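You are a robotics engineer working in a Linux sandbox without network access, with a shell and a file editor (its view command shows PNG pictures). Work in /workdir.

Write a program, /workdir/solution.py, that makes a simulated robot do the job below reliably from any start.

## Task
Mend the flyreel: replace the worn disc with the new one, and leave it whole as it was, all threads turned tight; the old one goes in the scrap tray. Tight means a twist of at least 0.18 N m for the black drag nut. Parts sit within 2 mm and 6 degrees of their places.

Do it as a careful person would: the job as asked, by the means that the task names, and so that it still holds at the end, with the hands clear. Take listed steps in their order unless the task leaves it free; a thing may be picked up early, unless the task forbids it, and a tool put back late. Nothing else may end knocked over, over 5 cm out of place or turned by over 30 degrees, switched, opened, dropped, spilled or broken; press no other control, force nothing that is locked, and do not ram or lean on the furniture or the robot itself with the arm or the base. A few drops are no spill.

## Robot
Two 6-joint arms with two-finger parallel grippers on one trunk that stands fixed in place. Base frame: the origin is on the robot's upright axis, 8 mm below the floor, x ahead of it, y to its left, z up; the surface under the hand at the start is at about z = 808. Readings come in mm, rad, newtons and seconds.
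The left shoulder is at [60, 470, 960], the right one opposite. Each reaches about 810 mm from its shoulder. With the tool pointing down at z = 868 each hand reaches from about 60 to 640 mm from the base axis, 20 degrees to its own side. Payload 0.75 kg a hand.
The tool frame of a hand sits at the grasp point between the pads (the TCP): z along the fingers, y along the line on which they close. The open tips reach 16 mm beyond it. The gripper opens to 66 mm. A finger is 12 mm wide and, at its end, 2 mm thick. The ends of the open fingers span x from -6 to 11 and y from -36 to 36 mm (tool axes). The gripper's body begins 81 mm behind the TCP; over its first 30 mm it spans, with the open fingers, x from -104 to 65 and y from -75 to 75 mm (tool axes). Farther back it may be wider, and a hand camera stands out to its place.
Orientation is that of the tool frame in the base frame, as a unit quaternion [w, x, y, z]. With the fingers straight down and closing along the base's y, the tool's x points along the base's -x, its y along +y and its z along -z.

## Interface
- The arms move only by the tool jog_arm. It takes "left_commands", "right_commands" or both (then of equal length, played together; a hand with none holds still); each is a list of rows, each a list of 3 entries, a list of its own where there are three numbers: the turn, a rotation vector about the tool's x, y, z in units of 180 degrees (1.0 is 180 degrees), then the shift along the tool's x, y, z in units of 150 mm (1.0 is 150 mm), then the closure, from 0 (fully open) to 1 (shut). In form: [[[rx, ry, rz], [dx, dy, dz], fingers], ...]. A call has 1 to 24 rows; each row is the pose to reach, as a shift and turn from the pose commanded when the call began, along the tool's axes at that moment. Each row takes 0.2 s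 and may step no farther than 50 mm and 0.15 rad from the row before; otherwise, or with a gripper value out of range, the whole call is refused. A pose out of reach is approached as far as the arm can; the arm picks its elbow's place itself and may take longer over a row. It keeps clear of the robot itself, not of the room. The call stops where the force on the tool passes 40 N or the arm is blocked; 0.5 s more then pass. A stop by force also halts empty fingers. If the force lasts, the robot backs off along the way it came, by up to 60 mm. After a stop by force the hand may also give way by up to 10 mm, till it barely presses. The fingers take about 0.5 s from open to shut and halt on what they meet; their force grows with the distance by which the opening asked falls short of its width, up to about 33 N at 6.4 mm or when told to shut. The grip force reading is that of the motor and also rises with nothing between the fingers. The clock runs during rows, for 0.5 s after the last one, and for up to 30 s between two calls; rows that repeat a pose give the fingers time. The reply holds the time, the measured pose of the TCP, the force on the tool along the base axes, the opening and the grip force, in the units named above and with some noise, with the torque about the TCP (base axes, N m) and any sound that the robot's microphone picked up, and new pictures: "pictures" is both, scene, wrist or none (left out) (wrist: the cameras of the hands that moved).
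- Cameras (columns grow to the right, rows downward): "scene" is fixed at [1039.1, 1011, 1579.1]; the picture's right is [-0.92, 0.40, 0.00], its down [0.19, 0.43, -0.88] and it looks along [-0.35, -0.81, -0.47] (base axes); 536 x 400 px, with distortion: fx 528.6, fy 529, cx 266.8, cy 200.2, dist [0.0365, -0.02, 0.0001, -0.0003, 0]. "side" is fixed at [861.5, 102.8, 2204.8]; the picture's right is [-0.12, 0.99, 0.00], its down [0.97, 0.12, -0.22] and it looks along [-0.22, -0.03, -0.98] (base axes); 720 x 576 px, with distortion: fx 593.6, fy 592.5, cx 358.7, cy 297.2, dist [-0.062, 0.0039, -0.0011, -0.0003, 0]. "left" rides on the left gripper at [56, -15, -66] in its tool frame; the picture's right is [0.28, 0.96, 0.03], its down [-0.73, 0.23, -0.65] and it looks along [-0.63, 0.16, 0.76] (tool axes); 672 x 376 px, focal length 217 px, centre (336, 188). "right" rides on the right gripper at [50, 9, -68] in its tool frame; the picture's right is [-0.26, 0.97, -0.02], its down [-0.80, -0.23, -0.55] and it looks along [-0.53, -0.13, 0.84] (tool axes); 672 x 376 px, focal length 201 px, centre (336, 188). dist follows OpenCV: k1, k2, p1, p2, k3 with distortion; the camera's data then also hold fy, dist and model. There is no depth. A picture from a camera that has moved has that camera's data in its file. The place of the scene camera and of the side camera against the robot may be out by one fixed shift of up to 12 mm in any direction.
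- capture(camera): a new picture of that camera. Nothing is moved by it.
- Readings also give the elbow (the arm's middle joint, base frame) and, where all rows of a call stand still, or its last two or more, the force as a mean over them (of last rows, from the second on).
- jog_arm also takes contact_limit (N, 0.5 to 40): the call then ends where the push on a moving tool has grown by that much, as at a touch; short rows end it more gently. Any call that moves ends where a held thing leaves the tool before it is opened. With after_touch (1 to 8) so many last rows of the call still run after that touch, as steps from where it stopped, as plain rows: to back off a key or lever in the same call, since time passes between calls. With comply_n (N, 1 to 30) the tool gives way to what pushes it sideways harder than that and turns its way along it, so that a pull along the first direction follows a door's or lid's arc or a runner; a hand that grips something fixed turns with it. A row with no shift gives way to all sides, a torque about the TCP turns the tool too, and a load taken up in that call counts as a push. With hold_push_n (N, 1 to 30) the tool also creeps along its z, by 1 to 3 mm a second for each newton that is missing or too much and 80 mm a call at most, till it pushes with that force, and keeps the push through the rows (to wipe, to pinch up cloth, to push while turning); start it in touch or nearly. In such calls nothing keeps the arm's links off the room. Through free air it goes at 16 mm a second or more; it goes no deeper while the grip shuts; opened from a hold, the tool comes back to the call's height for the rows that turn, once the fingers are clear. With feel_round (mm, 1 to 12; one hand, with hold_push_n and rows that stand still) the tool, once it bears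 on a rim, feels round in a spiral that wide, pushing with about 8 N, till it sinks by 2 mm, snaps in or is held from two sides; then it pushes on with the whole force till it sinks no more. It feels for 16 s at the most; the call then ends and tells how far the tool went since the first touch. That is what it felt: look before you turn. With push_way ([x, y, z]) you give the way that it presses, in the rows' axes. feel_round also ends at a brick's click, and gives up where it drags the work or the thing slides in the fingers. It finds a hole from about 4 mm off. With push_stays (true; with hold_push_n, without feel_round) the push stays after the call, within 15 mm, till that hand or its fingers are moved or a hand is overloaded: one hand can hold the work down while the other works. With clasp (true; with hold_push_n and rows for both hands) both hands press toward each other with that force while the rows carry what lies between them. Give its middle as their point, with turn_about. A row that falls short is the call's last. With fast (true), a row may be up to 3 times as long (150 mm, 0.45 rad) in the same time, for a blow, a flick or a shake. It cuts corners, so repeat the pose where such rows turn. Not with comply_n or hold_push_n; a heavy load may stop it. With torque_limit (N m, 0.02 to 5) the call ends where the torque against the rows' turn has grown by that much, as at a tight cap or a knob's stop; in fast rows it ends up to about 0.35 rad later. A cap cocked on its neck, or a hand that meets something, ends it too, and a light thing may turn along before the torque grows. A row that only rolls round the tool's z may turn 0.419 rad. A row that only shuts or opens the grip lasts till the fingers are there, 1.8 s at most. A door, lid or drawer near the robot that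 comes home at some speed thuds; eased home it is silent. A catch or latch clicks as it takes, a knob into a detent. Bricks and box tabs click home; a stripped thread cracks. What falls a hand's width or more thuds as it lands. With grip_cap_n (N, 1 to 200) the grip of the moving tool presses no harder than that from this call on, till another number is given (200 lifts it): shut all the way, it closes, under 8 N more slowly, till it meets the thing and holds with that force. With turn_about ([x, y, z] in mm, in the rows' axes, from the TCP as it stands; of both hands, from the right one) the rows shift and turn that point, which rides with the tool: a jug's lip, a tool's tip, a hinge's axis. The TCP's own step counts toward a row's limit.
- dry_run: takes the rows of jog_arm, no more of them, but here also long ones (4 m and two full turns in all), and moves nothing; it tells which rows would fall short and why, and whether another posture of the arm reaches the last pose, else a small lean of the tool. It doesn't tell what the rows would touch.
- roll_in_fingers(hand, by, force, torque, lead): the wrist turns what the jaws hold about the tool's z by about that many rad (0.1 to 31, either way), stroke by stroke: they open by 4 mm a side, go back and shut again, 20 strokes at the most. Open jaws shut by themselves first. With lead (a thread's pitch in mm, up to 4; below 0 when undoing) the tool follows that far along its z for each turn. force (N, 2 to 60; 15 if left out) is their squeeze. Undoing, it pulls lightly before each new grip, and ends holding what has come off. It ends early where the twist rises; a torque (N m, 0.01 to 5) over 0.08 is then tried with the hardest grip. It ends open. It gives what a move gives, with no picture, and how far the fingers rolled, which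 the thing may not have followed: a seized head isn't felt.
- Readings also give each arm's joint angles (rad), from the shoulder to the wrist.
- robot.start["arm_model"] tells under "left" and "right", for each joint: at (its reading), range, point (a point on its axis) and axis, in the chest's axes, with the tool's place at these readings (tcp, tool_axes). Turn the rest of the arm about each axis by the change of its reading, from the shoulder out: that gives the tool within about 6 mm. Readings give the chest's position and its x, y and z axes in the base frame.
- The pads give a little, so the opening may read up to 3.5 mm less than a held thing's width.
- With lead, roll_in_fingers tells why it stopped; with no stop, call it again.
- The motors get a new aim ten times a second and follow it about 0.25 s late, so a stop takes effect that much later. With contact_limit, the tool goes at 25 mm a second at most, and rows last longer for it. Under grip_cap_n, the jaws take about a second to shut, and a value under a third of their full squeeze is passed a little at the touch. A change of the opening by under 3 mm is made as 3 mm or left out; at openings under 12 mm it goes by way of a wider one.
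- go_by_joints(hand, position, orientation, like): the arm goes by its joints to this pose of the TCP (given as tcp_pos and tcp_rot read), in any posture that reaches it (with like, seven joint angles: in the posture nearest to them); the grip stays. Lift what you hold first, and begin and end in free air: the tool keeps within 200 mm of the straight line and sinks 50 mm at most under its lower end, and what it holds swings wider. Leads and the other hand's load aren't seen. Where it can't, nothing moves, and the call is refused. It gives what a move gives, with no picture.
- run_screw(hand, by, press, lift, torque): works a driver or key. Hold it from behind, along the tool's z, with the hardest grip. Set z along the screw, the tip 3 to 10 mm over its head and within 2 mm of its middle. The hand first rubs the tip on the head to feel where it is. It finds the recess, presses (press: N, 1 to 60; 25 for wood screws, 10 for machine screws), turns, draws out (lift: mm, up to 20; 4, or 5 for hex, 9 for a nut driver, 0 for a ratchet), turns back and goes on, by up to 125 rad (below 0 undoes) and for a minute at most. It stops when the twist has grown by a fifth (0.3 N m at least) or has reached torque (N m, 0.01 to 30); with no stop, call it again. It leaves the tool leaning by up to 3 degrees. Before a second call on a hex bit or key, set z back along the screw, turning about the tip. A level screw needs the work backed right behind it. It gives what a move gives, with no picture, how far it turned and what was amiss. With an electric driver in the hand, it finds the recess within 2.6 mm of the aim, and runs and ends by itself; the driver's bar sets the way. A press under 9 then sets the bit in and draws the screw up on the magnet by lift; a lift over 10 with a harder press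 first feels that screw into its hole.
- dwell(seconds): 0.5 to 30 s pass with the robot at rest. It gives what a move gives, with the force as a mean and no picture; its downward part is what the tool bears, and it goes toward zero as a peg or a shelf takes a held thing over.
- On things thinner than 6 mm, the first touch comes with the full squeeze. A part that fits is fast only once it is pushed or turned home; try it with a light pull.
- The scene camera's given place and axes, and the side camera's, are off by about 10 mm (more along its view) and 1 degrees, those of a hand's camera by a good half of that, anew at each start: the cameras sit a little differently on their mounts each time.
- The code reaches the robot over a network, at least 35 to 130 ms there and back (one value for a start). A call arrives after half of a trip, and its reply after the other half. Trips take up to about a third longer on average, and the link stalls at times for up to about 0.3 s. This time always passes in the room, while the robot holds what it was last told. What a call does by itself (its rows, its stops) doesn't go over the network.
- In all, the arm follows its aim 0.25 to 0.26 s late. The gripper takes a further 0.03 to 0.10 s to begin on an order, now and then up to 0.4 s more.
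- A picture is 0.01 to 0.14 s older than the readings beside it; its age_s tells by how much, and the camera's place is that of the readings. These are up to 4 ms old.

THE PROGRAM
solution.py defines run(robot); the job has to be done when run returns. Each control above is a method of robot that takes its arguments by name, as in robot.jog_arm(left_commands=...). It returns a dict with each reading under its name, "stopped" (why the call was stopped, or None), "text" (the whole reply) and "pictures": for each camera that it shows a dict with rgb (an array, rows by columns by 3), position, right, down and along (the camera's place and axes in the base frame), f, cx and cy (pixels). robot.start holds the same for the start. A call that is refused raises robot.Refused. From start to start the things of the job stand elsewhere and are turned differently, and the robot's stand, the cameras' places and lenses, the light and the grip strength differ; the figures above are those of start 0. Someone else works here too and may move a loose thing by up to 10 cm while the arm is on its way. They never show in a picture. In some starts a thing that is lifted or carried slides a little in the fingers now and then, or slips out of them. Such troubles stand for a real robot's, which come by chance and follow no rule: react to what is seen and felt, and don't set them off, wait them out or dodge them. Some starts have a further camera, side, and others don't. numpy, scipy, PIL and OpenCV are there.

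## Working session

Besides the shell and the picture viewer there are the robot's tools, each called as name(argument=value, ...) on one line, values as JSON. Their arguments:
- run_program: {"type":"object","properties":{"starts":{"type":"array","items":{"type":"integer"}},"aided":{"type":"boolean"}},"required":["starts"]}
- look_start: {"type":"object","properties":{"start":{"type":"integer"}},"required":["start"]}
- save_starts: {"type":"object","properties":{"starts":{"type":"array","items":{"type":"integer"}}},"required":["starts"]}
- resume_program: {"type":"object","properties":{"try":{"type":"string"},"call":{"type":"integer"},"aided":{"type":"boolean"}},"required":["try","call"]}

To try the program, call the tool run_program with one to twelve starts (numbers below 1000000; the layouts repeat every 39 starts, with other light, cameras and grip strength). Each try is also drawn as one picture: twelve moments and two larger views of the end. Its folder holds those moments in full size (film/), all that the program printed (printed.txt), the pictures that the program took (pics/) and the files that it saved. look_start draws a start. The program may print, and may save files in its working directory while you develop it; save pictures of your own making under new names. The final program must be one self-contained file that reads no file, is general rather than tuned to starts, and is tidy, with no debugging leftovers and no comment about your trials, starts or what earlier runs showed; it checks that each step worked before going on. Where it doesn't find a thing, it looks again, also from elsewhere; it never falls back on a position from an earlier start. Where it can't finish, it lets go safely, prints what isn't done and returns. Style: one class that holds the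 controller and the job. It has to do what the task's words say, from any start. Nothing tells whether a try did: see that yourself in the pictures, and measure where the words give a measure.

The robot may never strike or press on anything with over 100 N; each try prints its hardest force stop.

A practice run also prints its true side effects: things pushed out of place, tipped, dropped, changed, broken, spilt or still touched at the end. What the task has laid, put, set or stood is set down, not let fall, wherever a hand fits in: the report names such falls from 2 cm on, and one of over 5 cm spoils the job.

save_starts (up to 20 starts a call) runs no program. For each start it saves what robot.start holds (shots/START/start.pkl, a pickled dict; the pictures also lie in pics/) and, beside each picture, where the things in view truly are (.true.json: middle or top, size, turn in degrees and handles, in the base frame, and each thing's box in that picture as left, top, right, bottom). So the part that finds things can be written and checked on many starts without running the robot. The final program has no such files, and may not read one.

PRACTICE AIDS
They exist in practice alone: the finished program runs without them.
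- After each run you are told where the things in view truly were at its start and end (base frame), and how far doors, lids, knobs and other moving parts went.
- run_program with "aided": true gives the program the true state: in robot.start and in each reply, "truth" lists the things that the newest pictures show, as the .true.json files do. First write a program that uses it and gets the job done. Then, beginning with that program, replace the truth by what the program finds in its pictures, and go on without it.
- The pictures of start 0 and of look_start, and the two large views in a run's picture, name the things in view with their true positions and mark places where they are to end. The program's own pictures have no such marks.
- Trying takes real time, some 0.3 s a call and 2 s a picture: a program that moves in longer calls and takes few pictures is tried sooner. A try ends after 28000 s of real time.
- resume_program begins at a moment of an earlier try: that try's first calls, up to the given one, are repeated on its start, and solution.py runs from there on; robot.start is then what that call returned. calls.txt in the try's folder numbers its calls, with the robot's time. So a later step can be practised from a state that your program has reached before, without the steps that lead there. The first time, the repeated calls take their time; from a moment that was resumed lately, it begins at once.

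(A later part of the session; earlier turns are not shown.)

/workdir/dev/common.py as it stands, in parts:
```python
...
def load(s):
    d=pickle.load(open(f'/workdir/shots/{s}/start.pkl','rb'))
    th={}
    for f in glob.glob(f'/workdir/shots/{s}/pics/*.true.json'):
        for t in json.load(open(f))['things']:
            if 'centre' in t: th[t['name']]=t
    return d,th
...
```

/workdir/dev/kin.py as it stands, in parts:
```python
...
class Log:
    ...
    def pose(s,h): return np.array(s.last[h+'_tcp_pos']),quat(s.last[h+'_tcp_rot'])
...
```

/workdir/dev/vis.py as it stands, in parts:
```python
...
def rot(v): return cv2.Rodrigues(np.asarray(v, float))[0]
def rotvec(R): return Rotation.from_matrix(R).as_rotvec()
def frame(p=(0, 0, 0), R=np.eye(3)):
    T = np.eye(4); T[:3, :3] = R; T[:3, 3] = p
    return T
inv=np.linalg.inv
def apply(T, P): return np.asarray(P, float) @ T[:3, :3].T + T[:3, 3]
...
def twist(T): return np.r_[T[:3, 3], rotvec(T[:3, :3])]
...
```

View /workdir/v/a.png

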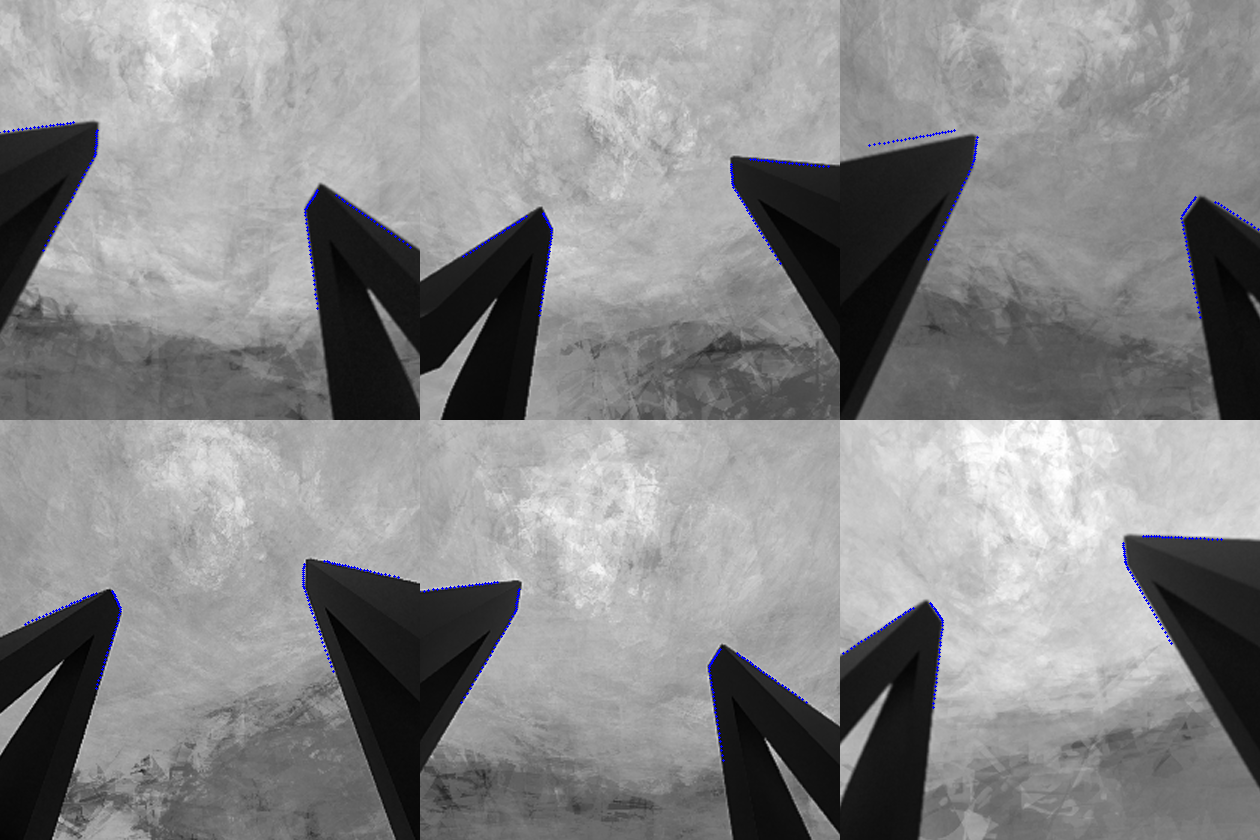

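```bash
cd /workdir; cat > dev/mot.py <<'E'
from vis import *
DOWN=np.diag([-1.,1,-1]);JOINTS=[0,1,3,4,5,6];HANDS=('left','right')
def quat(q): return Rotation.from_quat(list(q[1:]) + [q[0]]).as_matrix()
def fk(arm, q, jacobian=False):
    T = np.eye(4); axes, points = [], []
    for axis, point, angle in zip(arm.axes, arm.points, q - arm.at):
        axes.append(T[:3, :3] @ axis); points.append(apply(T, point))
        R = rot(axis * angle)
        T = T @ frame(point - R @ point, R)
    T = T @ arm.home
    if not jacobian: return T
    return T, np.vstack([np.cross(axes, T[:3, 3] - np.array(points)).T, np.array(axes).T])
def gap(A, B): return np.r_[B[:3, 3] - A[:3, 3], rotvec(B[:3, :3] @ A[:3, :3].T)]
def ik(arm, T, q, frozen=(), lever=200.):
    q = np.array(q, float); w = np.array([1, 1, 1, lever, lever, lever])
    for _ in range(60):
        now, J = fk(arm, q, True); J = J * w[:, None]; J[:, list(frozen)] = 0
        d = np.linalg.solve(J.T @ J + np.eye(6), J.T @ (w * gap(now, T)))
        q += d * min(1, .3 / (np.abs(d).max() + 1e-12)); q[2] = max(q[2], .1)
        if np.abs(d).max() < 1e-5: break
    return q
class Job:
    def __init__(self, robot):
        self.robot = robot; self.arms = {}
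        chest = np.array(robot.start['chest position'])
        for h in HANDS:
            m = robot.start['arm_model'][h]; axes = np.array(m['axis'])[JOINTS]
            self.arms[h] = Bag(name=h, at=np.array(m['at'])[JOINTS], points=np.array(m['point'])[JOINTS] + chest, axes=axes / np.linalg.norm(axes, axis=1)[:, None],
                home=frame(np.array(m['tcp']) + chest, Rotation.from_matrix(np.array(m['tool_axes']).T).as_matrix()),
                offset=np.zeros(6), play=np.array([2,10,5,3,2,3]) * 1e-3, lag=np.zeros(6), grip=0.)
        self.read(robot.start)
    def read(self, reply):
        self.reply = reply
        for h, arm in self.arms.items():
            arm.q = ik(arm, frame(reply[h + '_tcp_pos'], quat(reply[h + '_tcp_rot'])), np.array(reply[h + '_joint angles'])[JOINTS])
            arm.pose = fk(arm, arm.q + arm.offset); arm.width = reply[h + '_width']
        return reply
    def run_joints(self, arm, path, **options):
        before = last = arm.q; lag = arm.lag; base = inv(fk(arm, before + lag)); rows = []
        for q in path:
            lag = np.where(np.abs(q - last) > 3e-4, np.sign(q - last) * arm.play, lag); last = q
            x = twist(base @ fk(arm, q + lag))
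            rows.append([list(x[3:] / np.pi), list(x[:3] / 150), arm.grip])
        reply = self.read(self.robot.jog_arm(**{arm.name + '_commands': rows}, **options))
        arm.lag = np.clip(last + lag - arm.q, -arm.play, arm.play)
        return reply
    def move(self, arm, T, pace=25, **options):
        d = gap(arm.pose, T); n = int(np.ceil(max(np.linalg.norm(d[:3]) / pace, np.linalg.norm(d[3:]) / .1, 1)))
        q = arm.q + arm.offset; path = []
        for k in np.arange(1, n + 1) / n:
            q = ik(arm, frame(arm.pose[:3, 3] + k * d[:3], rot(k * d[3:]) @ arm.pose[:3, :3]), q); path.append(q - arm.offset)
        for k in range(0, n, 24):
            reply = self.run_joints(arm, path[k:k + 24], **options)
            if reply['stopped']: break
        return reply
    def settle(self, arm, T, tol=.4, tol_z=1., tol_turn=.015, tries=8):
        for _ in range(tries):
            d = gap(arm.pose, T)
            print('   settle',np.round(d*[1,1,1,57,57,57],1))
            if np.hypot(*d[:2]) < tol and abs(d[2]) < tol_z and np.linalg.norm(d[3:]) < tol_turn: return True
            for frozen in ((0,1,2),(1,2),(1,),()):
                q = ik(arm, T, arm.q + arm.offset, frozen, 40); e=gap(fk(arm, q), T)
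                if np.hypot(*e[:2]) < tol*.5 and abs(e[2]) < tol_z*.7 and np.linalg.norm(e[3:]) < tol_turn*.8: break
            q0=arm.q
            self.run_joints(arm, [q - arm.offset])
            print('         ',np.round((q-arm.offset-q0)*1000).astype(int),np.round((arm.q-q0)*1000).astype(int))
        return False
    def measure_play(self, arm):
        arm.play = np.zeros(6); arm.lag = np.zeros(6); lost = []
        swing = np.array([.025, -.055, .05, .04, -.04, .04])
        for sign in (1, -1, 1, -1):
            goal = arm.q + sign * swing
            self.run_joints(arm, [arm.q + sign * swing * k for k in (.4,.7,.9,1)])
            lost.append((goal - arm.q) * np.sign(sign * swing))
        print(np.round(np.array(lost)*1000))
        arm.play = np.maximum(np.median(lost[1:], 0), 0) * .4
def posture(arm,p,lean=0,turn=0):
    d=np.array(p[:2])-arm.points[1,:2]
    return frame(p,rot([0,0,np.arctan2(d[1],d[0])])@rot([0,-np.radians(lean),0])@rot([0,0,np.radians(turn)])@DOWN)
E
cat > dev/rec.py <<'E'
import pickle
class Rec:
    def __init__(s,robot):
        s._r=robot;s.start=robot.start;s.Refused=robot.Refused;s.log=[('start',{},robot.start)]
    def __getattr__(s,name):
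        def f(**k):
            o=getattr(s._r,name)(**k);s.log.append((name,k,o))
            ex=[l for l in o['text'].split('\n') if not l.startswith(('left_','right_','chest','time','left joints','right joints','taken'))]
            if ex or o['stopped']: print('  #',len(s.log)-1,name,o['stopped'],ex)
            return o
        return f
    def save(s): pickle.dump(s.log,open('log.pkl','wb'))
E
cat > solution.py <<'E'
import sys; sys.path.insert(0,'/workdir/dev')
from mot import *
from rec import Rec
np.set_printoptions(suppress=True,linewidth=200)
def run(robot):
    robot=Rec(robot);j=Job(robot);a=j.arms['left']
    j.move(j.arms['right'],frame([250,-300,1050],DOWN))
    c=np.array([427,38,910.])
    j.move(a,posture(a,c+[0,0,50],20))
    j.measure_play(a)
    for p,l in [([0,0,30],10),([0,0,10],10),([2,-2,10],10),([-2,2,12],10),([0,0,10],0),([-1,1,8],0),([10,-14,5],0),([9,-13,3],0)]:
        T=posture(a,c+p,l);print(p,l)
        if np.linalg.norm(gap(a.pose,T)*[1,1,1,100,100,100])>8: j.move(a,T)
        j.settle(a,T)
E
```

```text
(no output)
```

run_program(starts=[0], aided=true)

```text
start 0: the program ran to its end; ended at 58 s after 63 calls; force stops 0; side effects: none; picture: runs/006_start0/film.png
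truly, at the start (base frame, mm): new disc middle [408.0, -153.0, 817.0], turned -52.0 degrees; gold fly spool middle [427.0, 38.0, 846.0], turned -2.0 degrees; black drag nut middle [427.0, 38.0, 872.0], turned -47.0 degrees; scrap tray top [395.0, 160.0, 812.0], turned -93.0 degrees; scrap tray middle [395.0, 160.0, 820.0], turned -93.0 degrees; fly reel frame middle [434.0, 38.0, 843.0], turned 178.0 degrees; pliers middle [576.0, 136.0, 816.0], turned -95.0 degrees; sponge middle [611.0, -90.0, 825.0]; reel clicker button middle [693.0, -19.0, 1028.0], slid to -0.0 (shut 0.0, open 12.0); marker pen middle [552.0, -389.0, 818.0], turned -88.0 degrees; driver battery middle [679.0, -337.0, 839.0], turned -97.0 degrees
truly, at the end (base frame, mm): new disc middle [408.0, -153.0, 817.0], turned -52.0 degrees; gold fly spool middle [427.0, 38.0, 846.0], turned -2.0 degrees; black drag nut middle [427.0, 38.0, 872.0], turned -47.0 degrees; scrap tray top [395.0, 160.0, 812.0], turned -93.0 degrees; fly reel frame middle [434.0, 38.0, 843.0], turned 178.0 degrees; scrap tray middle [395.0, 160.0, 820.0], turned -93.0 degrees; pliers middle [576.0, 136.0, 816.0], turned -95.0 degrees; sponge middle [611.0, -90.0, 825.0]; reel clicker button middle [693.0, -19.0, 1028.0], slid to -0.0 (shut 0.0, open 12.0); star reel clamp middle [785.0, 68.0, 916.0], turned to 0.0 degrees (shut 0.0, open 90.0); reel spool middle [790.0, -23.0, 985.0], turned to 0.0 degrees (shut 0.0, open 360.0); big game fishing reel middle [807.0, -23.0, 985.0], turned -92.0 degrees; wing reel clamp middle [779.0, -107.0, 908.0], turned to 0.0 degrees (shut 0.0, open 90.0); marker pen middle [552.0, -389.0, 818.0], turned -88.0 degrees; brass hose clip middle [832.0, 127.0, 825.0], turned -55.0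 degrees; power switch middle [590.0, -508.0, 899.0], turned to -0.0 degrees (shut 0.0, open 48.0)
truly, parts that move: reel clicker button slides from 0 (shut) to 12 (open) mm: -0 at the start, -0 to -0 on the way, -0 at the end; power switch turns from 0 (shut) to 48 (open) degrees: -0 at the start, -0 to -0 on the way, -0 at the end; star reel clamp turns from 0 (shut) to 90 (open) degrees: 0 at the start, 0 to 0 on the way, 0 at the end; reel spool turns from 0 (shut) to 360 (open) degrees: 0 at the start, 0 to 0 on the way, 0 at the end; wing reel clamp turns from 0 (shut) to 90 (open) degrees: 0 at the start, 0 to 0 on the way, 0 at the end
11  -5  16   5]
   settle [ 0.   0.1 -1.8 -0.2 -0.2 -0.3]
          [ 0  0  6  0 -5 -5] [  1   5   5  -1   2 -11]
   settle [ 1.1 -0.9  2.3 -0.7 -0.5  0.4]
          [-1  0 -8  1  0  6] [  0  -2   4   0 -17   5]
   settle [-0.7  1.2  2.3 -0.1  0.   0.1]
          [-1  0 -8  2 14  2] [-2  2 -5  0  7  2]
   settle [-1.3 -0.1  2.1 -0.3 -0.1 -0.1]
          [ 1  0 -7  2 10 -1] [ 0 -1  3  2  8  0]
   settle [ 0.5 -1.4  2.2 -0.6 -0.6 -0.1]
          [ 1  0 -7  0  0 -1] [ 2 -1 -1  0 -6 -3]
   settle [ 0.2  0.4  1.1 -0.2 -0.3  0.1]
          [ 0  0 -4 -1  4  2] [ -2   4 -31  -1  20   0]
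[-1, 1, 8] 0
   settle [-1.5  0.7  3.8 -0.2 -0.1 -0.2]
          [  1   0 -13   1  19  -3] [  0   0 -16   3  18  -1]
   settle [-0.4  0.8 -0.8 -0.1 -0.3 -0.1]
          [ 1  0  3 -3  1 -2] [ 1 -6  4 -4  9 -4]
   settle [ 0.7 -1.1 -3.2 -0.5 -0.4  0.1]
          [  0   0  11   1 -17   2] [  1  -2   5   1 -11   1]
   settle [ 0.4  0.2 -2.6 -0.2 -0.2  0.1]
          [-1  0  9  0 -9  2] [  0  -1  27   0 -26   4]
   settle [ 0.3  0.2  5.1 -0.2 -0.2 -0.1]
          [ -1   0 -17   0  16  -3] [ -2   4 -18   0  23  -2]
   settle [ 0.2 -1.5  2.1 -0.6 -0.5 -0.1]
          [ 1  0 -7  0  0 -1] [  0   1 -12   0   3  -5]
   settle [-1.  -0.2 -1.2 -0.2 -0.2  0.1]
          [ 2  0  4  0 -2  4] [  2  -6  26   2 -16   0]
   settle [ 0.9 -0.6  3.  -0.3 -0.4  0.2]
          [  0   0 -10  -2   4   4] [  0   4 -19   1  17   2]
[10, -14, 5] 0
   settle [ 1.7  0.8 -1.5 -0.2 -0.2 -0.5]
          [ -3   0   5   0  -6 -12] [ -3   4  47  -2 -31 -14]
   settle [ 0.5 -1.3 14.8 -1.1 -0.8  0.1]
          [  0   0 -50   2  30   2] [  1 -13 -22  -1  14   4]
   settle [-0.2 -0.3  0.8 -0.3 -0.  -0.1]
[9, -13, 3] 0
   settle [-1.2  0.7 -1.2 -0.3 -0.  -0.1]
          [ 0  0  4  3  3 -1] [-1 -6 18  2  7  0]
   settle [ 1.2 -2.1  0.4 -1.  -0.8 -0.1]
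          [  0   0   0   2 -12  -1] [  1   0  15   0 -24   1]
   settle [-0.2  0.1  4.9 -0.6 -0.5 -0.1]
          [  0   0 -17   0  13  -2] [  0   1 -55   2  34  -6]
   settle [ -0.6   1.1 -10.7   0.4   0.2   0.3]
          [  0   0  36  -1 -19   4] [  0   7  36   1 -21   2]
   settle [ 0.1  0.3  3.8 -0.5 -0.6  0.1]
          [  0   0 -13  -2  10   2] [ -1  -5 -23   1  13   3]
   settle [-0.6  1.  -6.3  0.2 -0.1 -0.1]
          [  1   0  21  -4 -10  -2] [  5   1  27  -8 -15  -1]
   settle [ 0.8  1.2  2.1 -0.6 -0.2  0.1]
          [-4  0 -7  4  7 -1] [ -2   9 -16   5   9  -6]
   settle [ 0.5  1.   2.5 -0.5 -0.5  0.4]
          [-1  0 -9 -1  8  5] [   0   57 -131   -2   70    6]
```

```bash
cd /workdir; cat runs/006*/printed.txt | cut -c1-200
```

```text
[[ 1. 30. 19.  8.  4.  2.]
 [ 5. 36. 30. 11. 14.  6.]
 [12. 36. 28.  1. 13. 13.]
 [11. 32. 21.  1. 10. 11.]]
[0, 0, 30] 10
   settle [-3.8 -0.8  3.7 -0.3 -0.1  0.1]
          [  6 -15  14   0  -5   7] [ 1  4 -8  0 10  4]
   settle [-3.  -0.6  3.8 -0.5 -0.4 -0.1]
          [  5 -19  22   0 -15   4] [  7 -11  22  -4 -16   5]
   settle [ 0.5  0.7  4.2 -0.4 -0.1  0.1]
          [ -3   0 -14   3  17  -2] [ -3  -6 -12   1  20  -3]
   settle [ 0.1 -1.2 -2.6 -0.4 -0.2  0.1]
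          [  1   0   9   2 -15   2] [  0  -8  28   4 -31   0]
   settle [ 0.7 -0.5  1.3  0.2  0.   0.1]
          [ 0  0 -4 -2  0  2] [ 0  0 -3  2  6  0]
   settle [ 1.3 -0.8  0.6  0.1 -0.2  0.1]
          [ 0  0  0 -2 -7  2] [  0   0   0  -1 -11   2]
   settle [-0.1  0.7  0.1  0.5  0.2 -0. ]
          [ 0  0  0 -2  3  0] [ 0  1 -2 -1 -1  2]
   settle [-0.5  1.1 -0.1  0.6  0.3 -0.1]
          [ 0  0  0 -2  6 -2] [ 3  0  0 -6  7  2]
[0, 0, 10] 10
   settle [-0.3 -3.9 -2.5  0.1  0.2  0.1]
          [  5  17 -22   0   9   6] [  5  20 -12  -1   8   5]
   settle [ 1.5 -1.6  4.7 -0.5 -0.4  0.1]
          [  0   0 -15   0   7   1] [ -3   3 -14   1   8   1]
   settle [-0.6 -1.3  2.3 -0.4 -0.4 -0.2]
          [ 3  0 -7 -1  6  0] [  1   2 -16   0  14   3]
   settle [-0.9 -0.4 -1.3 -0.3 -0.4 -0.3]
          [ 2  0  4  0 -4 -4] [  4  -1   9  -1 -10  -3]
   settle [ 0.8  1.   0.9 -0.3 -0.2  0.1]
          [-2  0 -3  1  5 -1] [ 1 -1  0 -4  3 -3]
   settle [ 1.   0.6  0.5 -0.5 -0.1  0.3]
          [ 0  0  0 -6 -2  8] [ -1  -1   1   0 -11  12]
   settle [-0.7  1.9 -0.3  0.1  0.2 -0.4]
          [ 0  0  0 -3  9 -5] [ 0  2 -9 -5 15 -7]
   settle [-0.8  0.8 -1.9 -0.5  0.2  0. ]
          [-3  0  6  9 -2 -3] [-3  4  0  4 -3 -6]
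[2, -2, 10] 10
   settle [ 0.1 -1.6  0.3 -0.4  0.1  0.2]
          [ 0  0  0  5 -7  4] [-1 -1  1  8 -2 -1]
   settle [ 0.6 -1.   0.2 -0.1 -0.2  0.1]
          [ 0  0  0  1 -6  1] [-2  1  0  4 -8  4]
   settle [-0.6 -0.2  0.7  0.4 -0.2 -0.2]
          [ 3  0 -3 -7  4  0] [ 2  1 -8 -4  9  6]
   settle [-0.4 -0.  -1.2  0.2 -0.1 -0.4]
          [ 1  0  4 -2 -3 -5] [ 1  1  3 -4 -4 -2]
   settle [-0.5 -0.   0.1 -0.   0.1 -0.2]
          [ 0  0  0  2  1 -3] [ 1 -1  2 -2  0 -1]
   settle [ 0.1 -0.   0.2 -0.1  0.2 -0. ]
[-2, 2, 12] 10
   settle [-3.9  4.   2.2 -0.1  0.2 -0.1]
          [ -1 -26  38   4 -12  -2] [ -1 -16  43   6 -16  -7]
   settle [ 0.9 -0.4  6.7 -0.4 -0.4  0.3]
          [  0   0 -22  -2  22   5] [  0  -1 -18   0  20   6]
   settle [ 0.7 -0.2  1.1 -0.5 -0.6 -0.1]
          [ 0  0 -3 -2  1 -1] [  0  -2 -10  -5   6   1]
   settle [-1.   0.1 -3.1 -0.4 -0.1 -0.1]
          [ 0  0 10  3 -9 -2] [  1  -1  16  -2 -14   2]
   settle [-0.3 -0.4  1.3 -0.5 -0.1 -0.1]
          [-1  0 -4  5  4 -4] [  0   1  -8   4   8 -10]
   settle [ 0.1  0.2 -0.7 -0.4 -0.2  0.4]
[0, 0, 10] 0
   settle [ 0.4  1.6 -2.8  0.7  0.2  0.1]
          [ 0  0  9 -6 -4  2] [ -2  17 -17  -1  11   2]
   settle [-1.   0.7  1.8  0.2 -0.2 -0.1]
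          [ 2  0 -6 -4 11  0] [  2  -1 -11  -5  16   5]
   settle [ 0.   0.1 -1.8 -0.2 -0.2 -0.3]
          [ 0  0  6  0 -5 -5] [  1   5   5  -1   2 -11]
   settle [ 1.1 -0.9  2.3 -0.7 -0.5  0.4]
          [-1  0 -8  1  0  6] [  0  -2   4   0 -17   5]
   settle [-0.7  1.2  2.3 -0.1  0.   0.1]
          [-1  0 -8  2 14  2] [-2  2 -5  0  7  2]
   settle [-1.3 -0.1  2.1 -0.3 -0.1 -0.1]
          [ 1  0 -7  2 10 -1] [ 0 -1  3  2  8  0]
   settle [ 0.5 -1.4  2.2 -0.6 -0.6 -0.1]
          [ 1  0 -7  0  0 -1] [ 2 -1 -1  0 -6 -3]
   settle [ 0.2  0.4  1.1 -0.2 -0.3  0.1]
          [ 0  0 -4 -1  4  2] [ -2   4 -31  -1  20   0]
[-1, 1, 8] 0
   settle [-1.5  0.7  3.8 -0.2 -0.1 -0.2]
          [  1   0 -13   1  19  -3] [  0   0 -16   3  18  -1]
   settle [-0.4  0.8 -0.8 -0.1 -0.3 -0.1]
          [ 1  0  3 -3  1 -2] [ 1 -6  4 -4  9 -4]
   settle [ 0.7 -1.1 -3.2 -0.5 -0.4  0.1]
          [  0   0  11   1 -17   2] [  1  -2   5   1 -11   1]
   settle [ 0.4  0.2 -2.6 -0.2 -0.2  0.1]
          [-1  0  9  0 -9  2] [  0  -1  27   0 -26   4]
   settle [ 0.3  0.2  5.1 -0.2 -0.2 -0.1]
          [ -1   0 -17   0  16  -3] [ -2   4 -18   0  23  -2]
   settle [ 0.2 -1.5  2.1 -0.6 -0.5 -0.1]
          [ 1  0 -7  0  0 -1] [  0   1 -12   0   3  -5]
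   settle [-1.  -0.2 -1.2 -0.2 -0.2  0.1]
          [ 2  0  4  0 -2  4] [  2  -6  26   2 -16   0]
   settle [ 0.9 -0.6  3.  -0.3 -0.4  0.2]
          [  0   0 -10  -2   4   4] [  0   4 -19   1  17   2]
[10, -14, 5] 0
   settle [ 1.7  0.8 -1.5 -0.2 -0.2 -0.5]
          [ -3   0   5   0  -6 -12] [ -3   4  47  -2 -31 -14]
   settle [ 0.5 -1.3 14.8 -1.1 -0.8  0.1]
          [  0   0 -50   2  30   2] [  1 -13 -22  -1  14   4]
   settle [-0.2 -0.3  0.8 -0.3 -0.  -0.1]
[9, -13, 3] 0
   settle [-1.2  0.7 -1.2 -0.3 -0.  -0.1]
          [ 0  0  4  3  3 -1] [-1 -6 18  2  7  0]
   settle [ 1.2 -2.1  0.4 -1.  -0.8 -0.1]
          [  0   0   0   2 -12  -1] [  1   0  15   0 -24   1]
   settle [-0.2  0.1  4.9 -0.6 -0.5 -0.1]
          [  0   0 -17   0  13  -2] [  0   1 -55   2  34  -6]
   settle [ -0.6   1.1 -10.7   0.4   0.2   0.3]
          [  0   0  36  -1 -19   4] [  0   7  36   1 -21   2]
   settle [ 0.1  0.3  3.8 -0.5 -0.6  0.1]
          [  0   0 -13  -2  10   2] [ -1  -5 -23   1  13   3]
   settle [-0.6  1.  -6.3  0.2 -0.1 -0.1]
          [  1   0  21  -4 -10  -2] [  5   1  27  -8 -15  -1]
   settle [ 0.8  1.2  2.1 -0.6 -0.2  0.1]
          [-4  0 -7  4  7 -1] [ -2   9 -16   5   9  -6]
   settle [ 0.5  1.   2.5 -0.5 -0.5  0.4]
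          [-1  0 -9 -1  8  5] [   0   57 -131   -2   70    6]
```

```bash
cd /workdir; cat > solution.py <<'E'
import sys; sys.path.insert(0,'/workdir/dev')
from mot import *
from rec import Rec
np.set_printoptions(suppress=True,linewidth=250,precision=1)
def run(robot):
    sys.stdout=open('out.txt','w',buffering=1)
    robot=Rec(robot);j=Job(robot);a=j.arms['left']
    j.move(j.arms['right'],frame([250,-300,1050],DOWN))
    c=np.array([427,38,910.])
    j.move(a,posture(a,c+[0,0,50],20))
    j.move(a,posture(a,c+[0,0,15],10))
    def seq(name,rows_list,**k):
        T0=a.pose;q0=a.q;o=[]
        for rows in rows_list:
            if rows is None: j.read(robot.dwell(seconds=2))
            else: j.read(robot.jog_arm(left_commands=[[[0,0,0],list(np.array(d)/150),0] for d in rows],**k))
            o.append(np.r_[twist(inv(T0)@a.pose)[:3],(a.q-q0)*1000])
        print(name)
        for n,r in zip('xyz123456',np.array(o).T): print('  ',n,' '.join('%.1f'%v if n in 'xyz' else '%d'%round(v) for v in r))
    seq('dwell',[None]*3)
    seq('null',[[[0,0,0]]]*5)
    seq('tiny',[[[0,0.01,0]]]*6)
    seq('x.5',[[[.5,0,0]]]*8+[[[-.5,0,0]]]*14+[[[.5,0,0]]]*8)
    seq('y.5',[[[0,.5,0]]]*10+[[[0,-.5,0]]]*14)
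    seq('z2',[[[0,0,2]]]*6+[[[0,0,-2]]]*16+[[[0,0,2]]]*14)
    seq('x.5 held',[[[.5,0,0]]*6]*8+[[[-.5,0,0]]*6]*14)
    robot.save()
E
```

```text
(no output)
```

run_program(starts=[0], aided=true)

```text
start 0: the program ran to its end; ended at 134 s after 129 calls; force stops 0; side effects: none; picture: runs/007_start0/film.png
truly, at the start (base frame, mm): new disc middle [408.0, -153.0, 817.0], turned -52.0 degrees; gold fly spool middle [427.0, 38.0, 846.0], turned -2.0 degrees; black drag nut middle [427.0, 38.0, 872.0], turned -47.0 degrees; scrap tray top [395.0, 160.0, 812.0], turned -93.0 degrees; scrap tray middle [395.0, 160.0, 820.0], turned -93.0 degrees; fly reel frame middle [434.0, 38.0, 843.0], turned 178.0 degrees; pliers middle [576.0, 136.0, 816.0], turned -95.0 degrees; sponge middle [611.0, -90.0, 825.0]; reel clicker button middle [693.0, -19.0, 1028.0], slid to -0.0 (shut 0.0, open 12.0); marker pen middle [552.0, -389.0, 818.0], turned -88.0 degrees; driver battery middle [679.0, -337.0, 839.0], turned -97.0 degrees
truly, at the end (base frame, mm): new disc middle [408.0, -153.0, 817.0], turned -52.0 degrees; gold fly spool middle [427.0, 38.0, 846.0], turned -2.0 degrees; black drag nut middle [427.0, 38.0, 872.0], turned -47.0 degrees; scrap tray top [395.0, 160.0, 812.0], turned -93.0 degrees; fly reel frame middle [434.0, 38.0, 843.0], turned 178.0 degrees; scrap tray middle [395.0, 160.0, 820.0], turned -93.0 degrees; pliers middle [576.0, 136.0, 816.0], turned -95.0 degrees; sponge middle [611.0, -90.0, 825.0]; reel clicker button middle [693.0, -19.0, 1028.0], slid to -0.0 (shut 0.0, open 12.0); star reel clamp middle [785.0, 68.0, 916.0], turned to 0.0 degrees (shut 0.0, open 90.0); reel spool middle [790.0, -23.0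, 985.0], turned to 0.0 degrees (shut 0.0, open 360.0); big game fishing reel middle [807.0, -23.0, 985.0], turned -92.0 degrees; wing reel clamp middle [779.0, -107.0, 908.0], turned to 0.0 degrees (shut 0.0, open 90.0); marker pen middle [552.0, -389.0, 818.0], turned -88.0 degrees; brass hose clip middle [832.0, 127.0, 825.0], turned -55.0 degrees; power switch middle [590.0, -508.0, 899.0], turned to -0.0 degrees (shut 0.0, open 48.0)
truly, parts that move: reel clicker button slides from 0 (shut) to 12 (open) mm: -0 at the start, -0 to -0 on the way, -0 at the end; power switch turns from 0 (shut) to 48 (open) degrees: -0 at the start, -0 to -0 on the way, -0 at the end; star reel clamp turns from 0 (shut) to 90 (open) degrees: 0 at the start, 0 to 0 on the way, 0 at the end; reel spool turns from 0 (shut) to 360 (open) degrees: 0 at the start, 0 to 0 on the way, 0 at the end; wing reel clamp turns from 0 (shut) to 90 (open) degrees: 0 at the start, 0 to 0 on the way, 0 at the end
```

```bash
cd /workdir; cat runs/007*/out.txt | cut -c1-250
```

```text
dwell
   x -0.1 -0.2 -0.2
   y 0.1 0.2 0.2
   z -0.3 -0.3 -0.3
   1 0 0 0
   2 0 0 0
   3 -1 -2 -2
   4 0 0 0
   5 1 1 1
   6 0 0 0
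null
   x 0.0 0.0 0.0 0.0 0.0
   y 0.0 0.0 0.0 0.0 0.0
   z 0.0 0.0 0.0 0.0 0.0
   1 0 0 0 0 0
   2 0 0 0 0 0
   3 0 0 0 0 0
   4 0 0 0 0 0
   5 0 0 0 0 0
   6 0 0 0 0 0
tiny
   x 0.0 0.0 0.0 0.0 0.0 0.0
   y 0.0 0.0 0.0 0.0 0.0 0.0
   z 0.0 0.0 0.0 0.0 0.0 0.0
   1 0 0 0 0 0 0
   2 0 0 0 0 0 0
   3 0 0 0 0 0 0
   4 0 0 0 0 0 0
   5 0 0 0 0 0 0
   6 0 0 0 0 0 0
x.5
   x 0.0 -0.1 -0.5 -0.5 -0.5 0.8 2.1 2.7 2.4 2.3 3.0 2.8 2.7 2.7 0.3 0.1 0.2 -0.9 -1.2 -1.5 -2.7 -2.9 -2.9 -2.9 -2.9 -2.5 -1.3 -1.3 0.6 0.6
   y 0.0 -0.1 -0.0 -0.0 -0.2 -0.0 0.1 0.2 0.2 0.2 0.2 -0.2 -0.3 -0.3 -0.5 -0.5 -0.5 -0.3 -0.3 -0.3 -0.3 -0.4 -0.4 -0.4 -0.4 -0.3 -0.4 -0.4 -0.3 -0.3
   z 0.0 0.0 -0.0 -0.0 0.8 1.9 4.3 5.0 5.1 5.1 5.1 5.0 5.0 4.9 2.2 1.9 2.5 2.5 2.3 2.2 2.7 2.3 2.3 2.3 2.3 3.1 4.5 4.5 7.6 7.6
   1 0 0 0 0 0 0 -1 -1 -1 -1 -1 -1 0 0 0 0 0 0 0 0 0 0 0 0 0 0 -1 -1 0 0
   2 0 -2 0 0 -1 -3 -2 -2 -2 -2 -1 -1 -2 -2 -1 -1 -1 4 4 5 11 11 11 11 11 10 10 10 11 11
   3 0 4 0 0 5 13 19 21 22 21 19 19 22 21 10 8 10 1 1 -2 -11 -13 -13 -13 -13 -9 -3 -3 6 6
   4 0 1 1 1 2 1 1 2 1 1 1 3 2 2 3 3 3 3 2 2 2 2 2 2 2 2 4 4 2 2
   5 0 -4 -3 -3 -9 -12 -15 -16 -18 -18 -12 -13 -16 -15 -12 -11 -13 -8 -10 -8 -5 -3 -3 -3 -3 -6 -8 -8 -13 -13
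   6 0 0 -1 -1 -1 -1 -1 -1 -1 -1 -1 -1 -1 -1 -1 -1 -1 -1 -1 -1 -1 0 0 0 0 -1 -1 -1 0 0
y.5
   x 0.0 0.1 0.1 0.1 -0.1 -0.1 0.2 0.1 0.1 0.1 0.1 0.1 0.1 0.2 0.2 0.1 0.1 0.0 -0.0 0.0 -0.1 -0.0 -0.0 -0.0
   y -0.0 0.8 0.8 0.8 2.0 2.0 3.2 4.2 4.2 4.2 4.2 4.2 4.2 4.2 4.2 4.3 4.3 3.3 3.1 2.6 2.6 1.7 1.6 1.6
   z 0.0 0.2 0.2 0.2 0.1 0.1 0.1 -0.0 -0.0 -0.0 -0.0 -0.0 -0.0 -0.1 -0.1 -0.0 -0.0 0.1 0.1 0.1 0.1 -0.0 -0.0 -0.0
   1 0 -2 -2 -2 -4 -4 -7 -8 -8 -8 -8 -8 -8 -9 -9 -9 -9 -7 -7 -6 -6 -4 -4 -4
   2 0 0 0 0 1 1 -1 -1 -1 -1 -1 -1 -1 0 0 -1 1 1 1 1 1 1 1 1
   3 0 1 1 1 -1 -1 3 2 2 2 2 2 2 0 0 2 -1 -2 -2 -1 -2 -2 -2 -2
   4 0 0 0 0 1 1 3 3 3 3 3 3 3 4 4 3 4 4 4 4 4 3 3 3
   5 0 -1 -1 -1 0 0 -2 -2 -2 -2 -2 -2 -2 1 1 -2 2 2 2 1 2 2 2 2
   6 0 -2 -2 -2 -4 -4 -7 -9 -9 -9 -9 -9 -9 -10 -10 -9 -8 -6 -6 -5 -5 -3 -3 -3
z2
   x -0.2 -0.7 -1.7 -2.7 -3.1 -3.7 -3.5 -3.5 -2.1 -0.4 0.5 1.2 1.3 1.5 2.0 2.1 3.0 3.0 4.5 3.8 3.0 3.9 3.9 2.5 2.0 1.8 1.5 0.8 0.1 -0.2 -1.2 -1.0 -1.2 -2.5 -2.3 -2.2
   y -0.1 -0.7 -0.8 -1.0 -1.0 -0.7 -0.8 -0.8 -0.9 -0.9 -1.6 -1.4 -1.6 -1.5 -1.3 -1.3 -1.7 -1.4 -1.6 -1.7 -1.7 -1.5 -1.6 -1.8 -1.8 -1.7 -1.8 -1.7 -1.6 -1.6 -1.7 -1.7 -1.7 -1.6 -1.8 -1.6
   z 0.0 0.1 0.2 0.5 1.0 1.3 1.5 1.5 1.5 1.4 1.4 1.5 0.1 -0.3 -0.4 -0.4 -0.4 -2.5 -3.1 -5.4 -7.8 -8.7 -8.7 -8.8 -8.8 -7.5 -6.6 -6.6 -6.6 -6.6 -6.7 -5.4 -5.4 -4.7 -3.7 -2.6
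   1 0 1 2 2 2 2 2 2 1 2 2 2 2 2 2 2 2 2 2 3 3 2 2 2 3 3 3 2 2 3 2 2 2 2 3 2
   2 1 -1 -2 -1 -2 1 0 0 -1 0 -1 0 0 0 0 -1 -1 -4 -5 -5 -8 -9 -9 -10 -10 -10 -12 -11 -9 -10 -10 -11 -10 -9 -9 -10
   3 -2 2 4 4 8 4 5 5 7 5 7 5 1 -1 -1 1 0 -2 -1 -9 -11 -12 -13 -12 -11 -6 -1 -1 -5 -3 -3 2 1 1 4 10
   4 0 0 -1 -1 -1 0 0 0 0 0 2 1 2 1 2 2 2 2 1 1 1 1 1 2 0 1 1 2 1 1 3 2 2 1 1 2
   5 1 -6 -13 -18 -25 -24 -25 -25 -19 -10 -7 -2 5 9 11 11 15 20 28 36 37 43 43 36 32 25 16 14 13 11 6 -1 -1 -8 -11 -19
   6 0 1 2 2 2 2 2 2 1 2 2 3 2 3 2 2 1 0 1 2 4 1 2 1 4 3 3 2 2 3 1 2 2 2 3 2
x.5 held
   x -0.7 0.9 0.9 1.6 3.9 3.9 5.6 5.6 5.6 5.6 5.6 5.5 5.4 5.4 2.9 2.9 2.3 1.3 1.3 0.6 0.6 -0.6
   y 0.1 -0.0 -0.0 0.2 -0.2 -0.2 -0.1 -0.1 -0.2 -0.2 -0.2 -0.2 -0.0 -0.0 -0.1 -0.1 -0.1 -0.1 -0.1 -0.1 -0.1 -0.1
   z 0.0 2.5 2.5 3.6 6.5 6.5 8.6 8.6 8.6 8.6 8.6 8.2 7.6 7.6 4.4 4.4 5.3 4.4 4.4 4.3 4.3 4.3
   1 1 0 0 0 1 1 0 0 1 1 1 1 0 0 0 0 0 0 0 0 0 0
   2 0 2 2 2 2 2 0 0 0 0 2 2 -1 -1 1 1 5 8 8 11 11 16
   3 0 5 5 9 18 18 31 31 30 30 26 25 28 28 13 13 8 0 0 -6 -6 -16
   4 -2 -1 -1 0 -1 -1 0 0 -1 -1 -2 -2 0 0 0 0 0 0 0 0 0 0
   5 -4 -4 -4 -6 -9 -9 -17 -17 -17 -17 -12 -11 -14 -14 -5 -5 -5 1 1 4 4 9
   6 1 1 1 0 1 1 0 0 0 0 1 1 0 0 0 0 0 0 0 0 0 0
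```

```bash
cd /workdir; python3 - <<'E'
s=open('dev/mot.py').read()
s=s.replace("""            arm.q = ik(arm, frame(reply[h + '_tcp_pos'], quat(reply[h + '_tcp_rot'])), np.array(reply[h + '_joint angles'])[JOINTS])
""","""            q = np.array(reply[h + '_joint angles'])[JOINTS]; T, J = fk(arm, q, True)
            w = 1 / np.array([.08, .08, .08, .001, .001, .001]); J = J * w[:, None]
            e = w * gap(T, frame(reply[h + '_tcp_pos'], quat(reply[h + '_tcp_rot'])))
            arm.q = q + np.linalg.solve(J.T @ J + np.eye(6) / 5e-4 ** 2, J.T @ e)
""").replace("max(q[2], .1)","max(q[2], .25)")
s=s.replace("""        arm.lag = np.clip(last + lag - arm.q, -arm.play, arm.play)
""","""        moved = (arm.q - before) * np.sign(lag) > .0015
        arm.lag = np.where(moved, np.sign(lag) * arm.play, np.clip(last + lag - arm.q, -arm.play, arm.play))
""")
s=s.replace("""            print('   settle',np.round(d*[1,1,1,57,57,57],1))
""","""            print(' %.1f/%.1f'%(np.hypot(*d[:2]),d[2]),end='')
""").replace("""            print('         ',np.round((q-arm.offset-q0)*1000).astype(int),np.round((arm.q-q0)*1000).astype(int))
""","""            self.hist.append((lag0,q-arm.offset-q0,arm.q-q0))
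""").replace("q0=arm.q\n","q0=arm.q;lag0=arm.lag\n").replace("tol=.4, tol_z=1., tol_turn=.015","tol=.5, tol_z=2., tol_turn=.02").replace("self.arms = {}","self.arms = {};self.hist=[]")
open('dev/mot.py','w').write(s)
E
cat > solution.py <<'E'
import sys,pickle; sys.path.insert(0,'/workdir/dev')
from mot import *
from rec import Rec
np.set_printoptions(suppress=True,linewidth=200)
def run(robot):
    sys.stdout=open('out.txt','w',buffering=1)
    robot=Rec(robot);j=Job(robot);a=j.arms['left'];rng=np.random.default_rng(0)
    j.move(j.arms['right'],frame([250,-300,1050],DOWN))
    c=np.array([427,38,915.])
    j.move(a,posture(a,c+[0,0,50],20))
    j.measure_play(a)
    for i in range(24):
        T=posture(a,c+rng.uniform(-8,8,3)+[0,0,5],10)
        j.move(a,T)
        print(' ',j.settle(a,T))
    pickle.dump(j.hist,open('hist.pkl','wb'))
E
cat > dev/h.py <<'E'
import pickle,sys,numpy as np
H=np.array(pickle.load(open(sys.argv[1]+'/hist.pkl','rb')))*1000
for j in range(5):
    l,w,g=H[:,0,j],H[:,1,j],H[:,2,j]
    for name,m in [('same',(l*w>0)&(abs(w)>.3)),('rev',(l*w<0)&(abs(w)>.3))]:
        o=np.argsort(abs(w[m]));print(j+1,name,' '.join('%.1f>%.0f'%(abs(a),b*np.sign(a)) for a,b in list(zip(w[m][o],g[m][o]))[::max(1,m.sum()//14)]))
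    print('  idle',g[abs(w)<.3].std().round(2))
E
```

```text
(no output)
```

run_program(starts=[0], aided=true)

```text
start 0: the program ran to its end; ended at 157 s after 187 calls; force stops 0; side effects: none; picture: runs/008_start0/film.png
truly, at the start (base frame, mm): new disc middle [408.0, -153.0, 817.0], turned -52.0 degrees; gold fly spool middle [427.0, 38.0, 846.0], turned -2.0 degrees; black drag nut middle [427.0, 38.0, 872.0], turned -47.0 degrees; scrap tray top [395.0, 160.0, 812.0], turned -93.0 degrees; scrap tray middle [395.0, 160.0, 820.0], turned -93.0 degrees; fly reel frame middle [434.0, 38.0, 843.0], turned 178.0 degrees; pliers middle [576.0, 136.0, 816.0], turned -95.0 degrees; sponge middle [611.0, -90.0, 825.0]; reel clicker button middle [693.0, -19.0, 1028.0], slid to -0.0 (shut 0.0, open 12.0); marker pen middle [552.0, -389.0, 818.0], turned -88.0 degrees; driver battery middle [679.0, -337.0, 839.0], turned -97.0 degrees
truly, at the end (base frame, mm): new disc middle [408.0, -153.0, 817.0], turned -52.0 degrees; gold fly spool middle [427.0, 38.0, 846.0], turned -2.0 degrees; black drag nut middle [427.0, 38.0, 872.0], turned -47.0 degrees; scrap tray top [395.0, 160.0, 812.0], turned -93.0 degrees; fly reel frame middle [434.0, 38.0, 843.0], turned 178.0 degrees; scrap tray middle [395.0, 160.0, 820.0], turned -93.0 degrees; pliers middle [576.0, 136.0, 816.0], turned -95.0 degrees; sponge middle [611.0, -90.0, 825.0]; reel clicker button middle [693.0, -19.0, 1028.0], slid to -0.0 (shut 0.0, open 12.0); star reel clamp middle [785.0, 68.0, 916.0], turned to 0.0 degrees (shut 0.0, open 90.0); reel spool middle [790.0, -23.0, 985.0], turned to 0.0 degrees (shut 0.0, open 360.0); big game fishing reel middle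 [807.0, -23.0, 985.0], turned -92.0 degrees; wing reel clamp middle [779.0, -107.0, 908.0], turned to 0.0 degrees (shut 0.0, open 90.0); marker pen middle [552.0, -389.0, 818.0], turned -88.0 degrees; power switch middle [590.0, -508.0, 899.0], turned to -0.0 degrees (shut 0.0, open 48.0); brass hose clip middle [832.0, 127.0, 825.0], turned -55.0 degrees
truly, parts that move: reel clicker button slides from 0 (shut) to 12 (open) mm: -0 at the start, -0 to -0 on the way, -0 at the end; power switch turns from 0 (shut) to 48 (open) degrees: -0 at the start, -0 to -0 on the way, -0 at the end; star reel clamp turns from 0 (shut) to 90 (open) degrees: 0 at the start, 0 to 0 on the way, 0 at the end; reel spool turns from 0 (shut) to 360 (open) degrees: 0 at the start, 0 to 0 on the way, 0 at the end; wing reel clamp turns from 0 (shut) to 90 (open) degrees: 0 at the start, 0 to 0 on the way, 0 at the end
```

```bash
cd /workdir; cat runs/008*/out.txt | cut -c1-250; python3 dev/h.py runs/008_start0
```

```text
[[ 8. 26. 12. -5. -1.  8.]
 [ 7. 33. 26.  6. 12. 12.]
 [ 8. 36. 28. 10. 12.  7.]
 [ 6. 34. 23. 12. 10.  2.]]
 3.8/3.3 0.8/4.4 0.5/-2.7 1.2/1.8 0.9/0.7 2.9/-2.2 3.1/2.7 3.1/-4.4  False
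 1.4/2.4 1.7/-0.6 2.4/-1.3 1.4/-1.6 1.7/2.8 1.3/-1.5 1.7/3.4 1.1/-4.8  False
 1.4/1.0 3.1/-0.2 1.5/0.1 0.5/0.5 1.4/0.5 1.4/0.9 1.4/0.4 1.3/1.3  False
 3.4/1.0 0.6/2.2 1.1/-2.3 0.8/1.2 2.2/2.7 2.9/-2.4 3.1/5.5 2.1/1.4  False
 1.1/-2.5 1.8/0.4 2.7/4.4 1.2/0.4 1.7/-2.0 2.3/1.5 1.6/1.6 1.1/-3.9  False
 1.2/-1.7 0.5/-0.3 2.7/0.8 1.2/0.7 1.5/0.2 1.3/0.5 1.0/0.2 0.9/-1.6  False
 1.0/1.8 0.7/-0.5 1.0/-0.4 0.4/-0.9  True
 1.2/4.3 0.9/-2.3 1.6/-0.8 2.6/2.6 3.3/-5.6 1.7/3.3 0.3/-1.4  True
 1.4/-0.1 3.6/-1.1 1.2/-0.1 0.4/-0.1  True
 2.1/3.5 0.7/-2.8 2.2/-1.1 2.1/3.7 1.9/-4.7 1.7/1.1 0.3/2.8 1.9/-1.5  False
 1.7/0.4 0.9/0.8 0.4/1.2  True
 2.2/-2.0 1.1/0.7 0.6/0.8 0.6/0.8 1.4/1.0 1.6/1.0 1.5/1.4 0.7/0.5  False
 1.5/-0.4 1.2/-0.1 1.2/-0.1 2.1/0.3 1.0/-0.1 0.9/0.2 0.3/1.0  True
 1.8/-2.0 1.4/1.3 1.0/-1.0 1.1/-1.8 1.8/3.2 1.8/1.2 1.8/-0.7 0.5/-1.2  True
 0.2/-3.5 1.2/3.1 0.5/-2.3 1.0/1.5 0.7/0.8 0.7/0.6 0.8/-1.0 1.7/-0.9  False
 2.3/0.2 2.3/-1.1 1.6/0.2 0.6/0.8 1.7/0.6 0.6/0.6 0.7/-0.8 1.4/-0.7  False
 3.0/3.4 1.9/-2.8 0.8/1.0 1.5/1.5 0.7/1.6 0.9/-2.2 1.2/1.2 1.2/3.1  False
 2.8/1.0 3.0/3.7 2.0/-2.5 2.6/3.6 2.8/-3.8 1.3/3.2 1.8/-1.7 0.8/0.4  False
 3.3/-5.4 1.5/0.9 1.7/4.1 1.1/-1.1 1.4/-3.3 0.7/2.9 0.7/-0.0 2.1/-3.4  False
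 1.3/-2.2 1.5/1.2 2.4/3.0 0.8/0.2 1.1/-0.2 1.4/-2.1 1.9/5.0 0.9/-0.7  False
 1.7/3.5 1.0/-1.4 0.4/1.5  True
 1.1/-3.8 1.1/5.3 0.5/-2.8 1.0/4.3 1.5/-4.8 0.9/1.8 0.3/-1.1  True
 1.7/1.0 1.8/2.3 0.4/-3.2 0.6/-0.1 2.8/1.5 1.6/0.9 0.3/3.2 1.9/-3.7  False
 0.8/0.4 2.6/-0.4 0.4/0.3  True
1 same 0.3>-0 0.5>0 0.8>2 0.8>4 1.0>0 1.1>1 1.3>0 1.3>2 1.3>2 1.4>-0 1.4>1 1.6>4 1.7>0 1.8>5 2.1>4 2.5>4 3.8>5
1 rev 0.4>-1 0.4>0 0.5>0 0.6>-0 0.7>1 0.8>2 0.8>3 1.1>1 1.4>-0 1.6>1 1.6>-0 1.8>-0 2.3>3 2.6>1 2.9>3 3.0>2 3.4>2 3.5>7 3.7>2
  idle 1.05
2 same 
2 rev 16.2>5
  idle 2.04
3 same 3.8>-1 5.0>-0 5.1>5 5.8>17 6.3>-1
3 rev 5.0>16 5.7>10 6.0>14 6.7>25 7.3>18 7.7>12 9.0>0 9.5>1 10.3>16 10.8>18 11.2>19 12.1>9 13.2>17 14.8>16 17.3>21
  idle 5.95
4 same 0.4>3 1.1>2 1.5>8 1.6>3 1.7>7 1.9>0 2.2>6 2.5>7 2.6>5 2.8>5 3.0>5 3.4>11 3.4>-0 5.0>7 6.1>15 7.7>10 10.4>10
4 rev 0.5>-0 1.5>-0 1.9>0 2.0>6 2.6>2 2.8>3 3.1>5 3.4>1 4.3>7 5.0>7 5.9>10 6.5>10 7.2>5 8.9>6
  idle 4.11
5 same 0.4>5 0.8>-1 1.4>6 1.7>18 2.1>-1 2.3>0 2.4>11 2.6>1 2.9>2 3.2>3 4.1>6 4.8>5 5.6>10 6.6>3 8.3>12
5 rev 0.4>5 1.8>0 2.5>2 3.5>16 4.0>10 4.8>10 5.7>5 6.8>16 8.0>9 8.7>8 9.7>23 10.9>19 11.7>21 12.9>19 14.1>26 18.6>25
  idle 5.9
```

```bash
cd /workdir; cat > solution.py <<'E'
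import sys; sys.path.insert(0,'/workdir/dev')
from mot import *
from rec import Rec
np.set_printoptions(suppress=True,linewidth=250,precision=1)
def run(robot):
    sys.stdout=open('out.txt','w',buffering=1)
    robot=Rec(robot);j=Job(robot);a=j.arms['left']
    def seq(name,rows_list,show,**k):
        T0=a.pose;q0=a.q;o=[]
        for rows in rows_list:
            j.read(robot.jog_arm(left_commands=[[list(np.array(d[3:])/1000/np.pi),list(np.array(d[:3])/150),0] for d in rows],**k))
            o.append(np.r_[(a.pose-T0)[:3,3],(a.q-q0)*1000])
        print(name)
        for n,r in zip('xyz123456',np.array(o).T):
            if n in show: print('  ',n,' '.join('%.1f'%v if n in 'xyz' else '%d'%round(v) for v in r))
    seq('rz',[[[0,0,0,0,0,1.5]]]*45,'456')
    seq('x',[[[-.25,0,0,0,0,0]]]*45,'xy135')
    j.move(j.arms['right'],frame([250,-300,1050],DOWN))
    c=np.array([427,38,910.])
    j.move(a,posture(a,c+[0,0,50],20))
    j.move(a,posture(a,c+[0,0,15],10))
    seq('rz',[[[0,0,0,0,0,1.5]]]*45,'23456')
    seq('rz alt',[[[0,0,0,0,0,40]],[[0,0,0,0,0,-40]]]*8,'23456')
    seq('ry',[[[.3,0,0,0,1.5,0]]]*45,'23456')
    robot.save()
E
```

```text
(no output)
```

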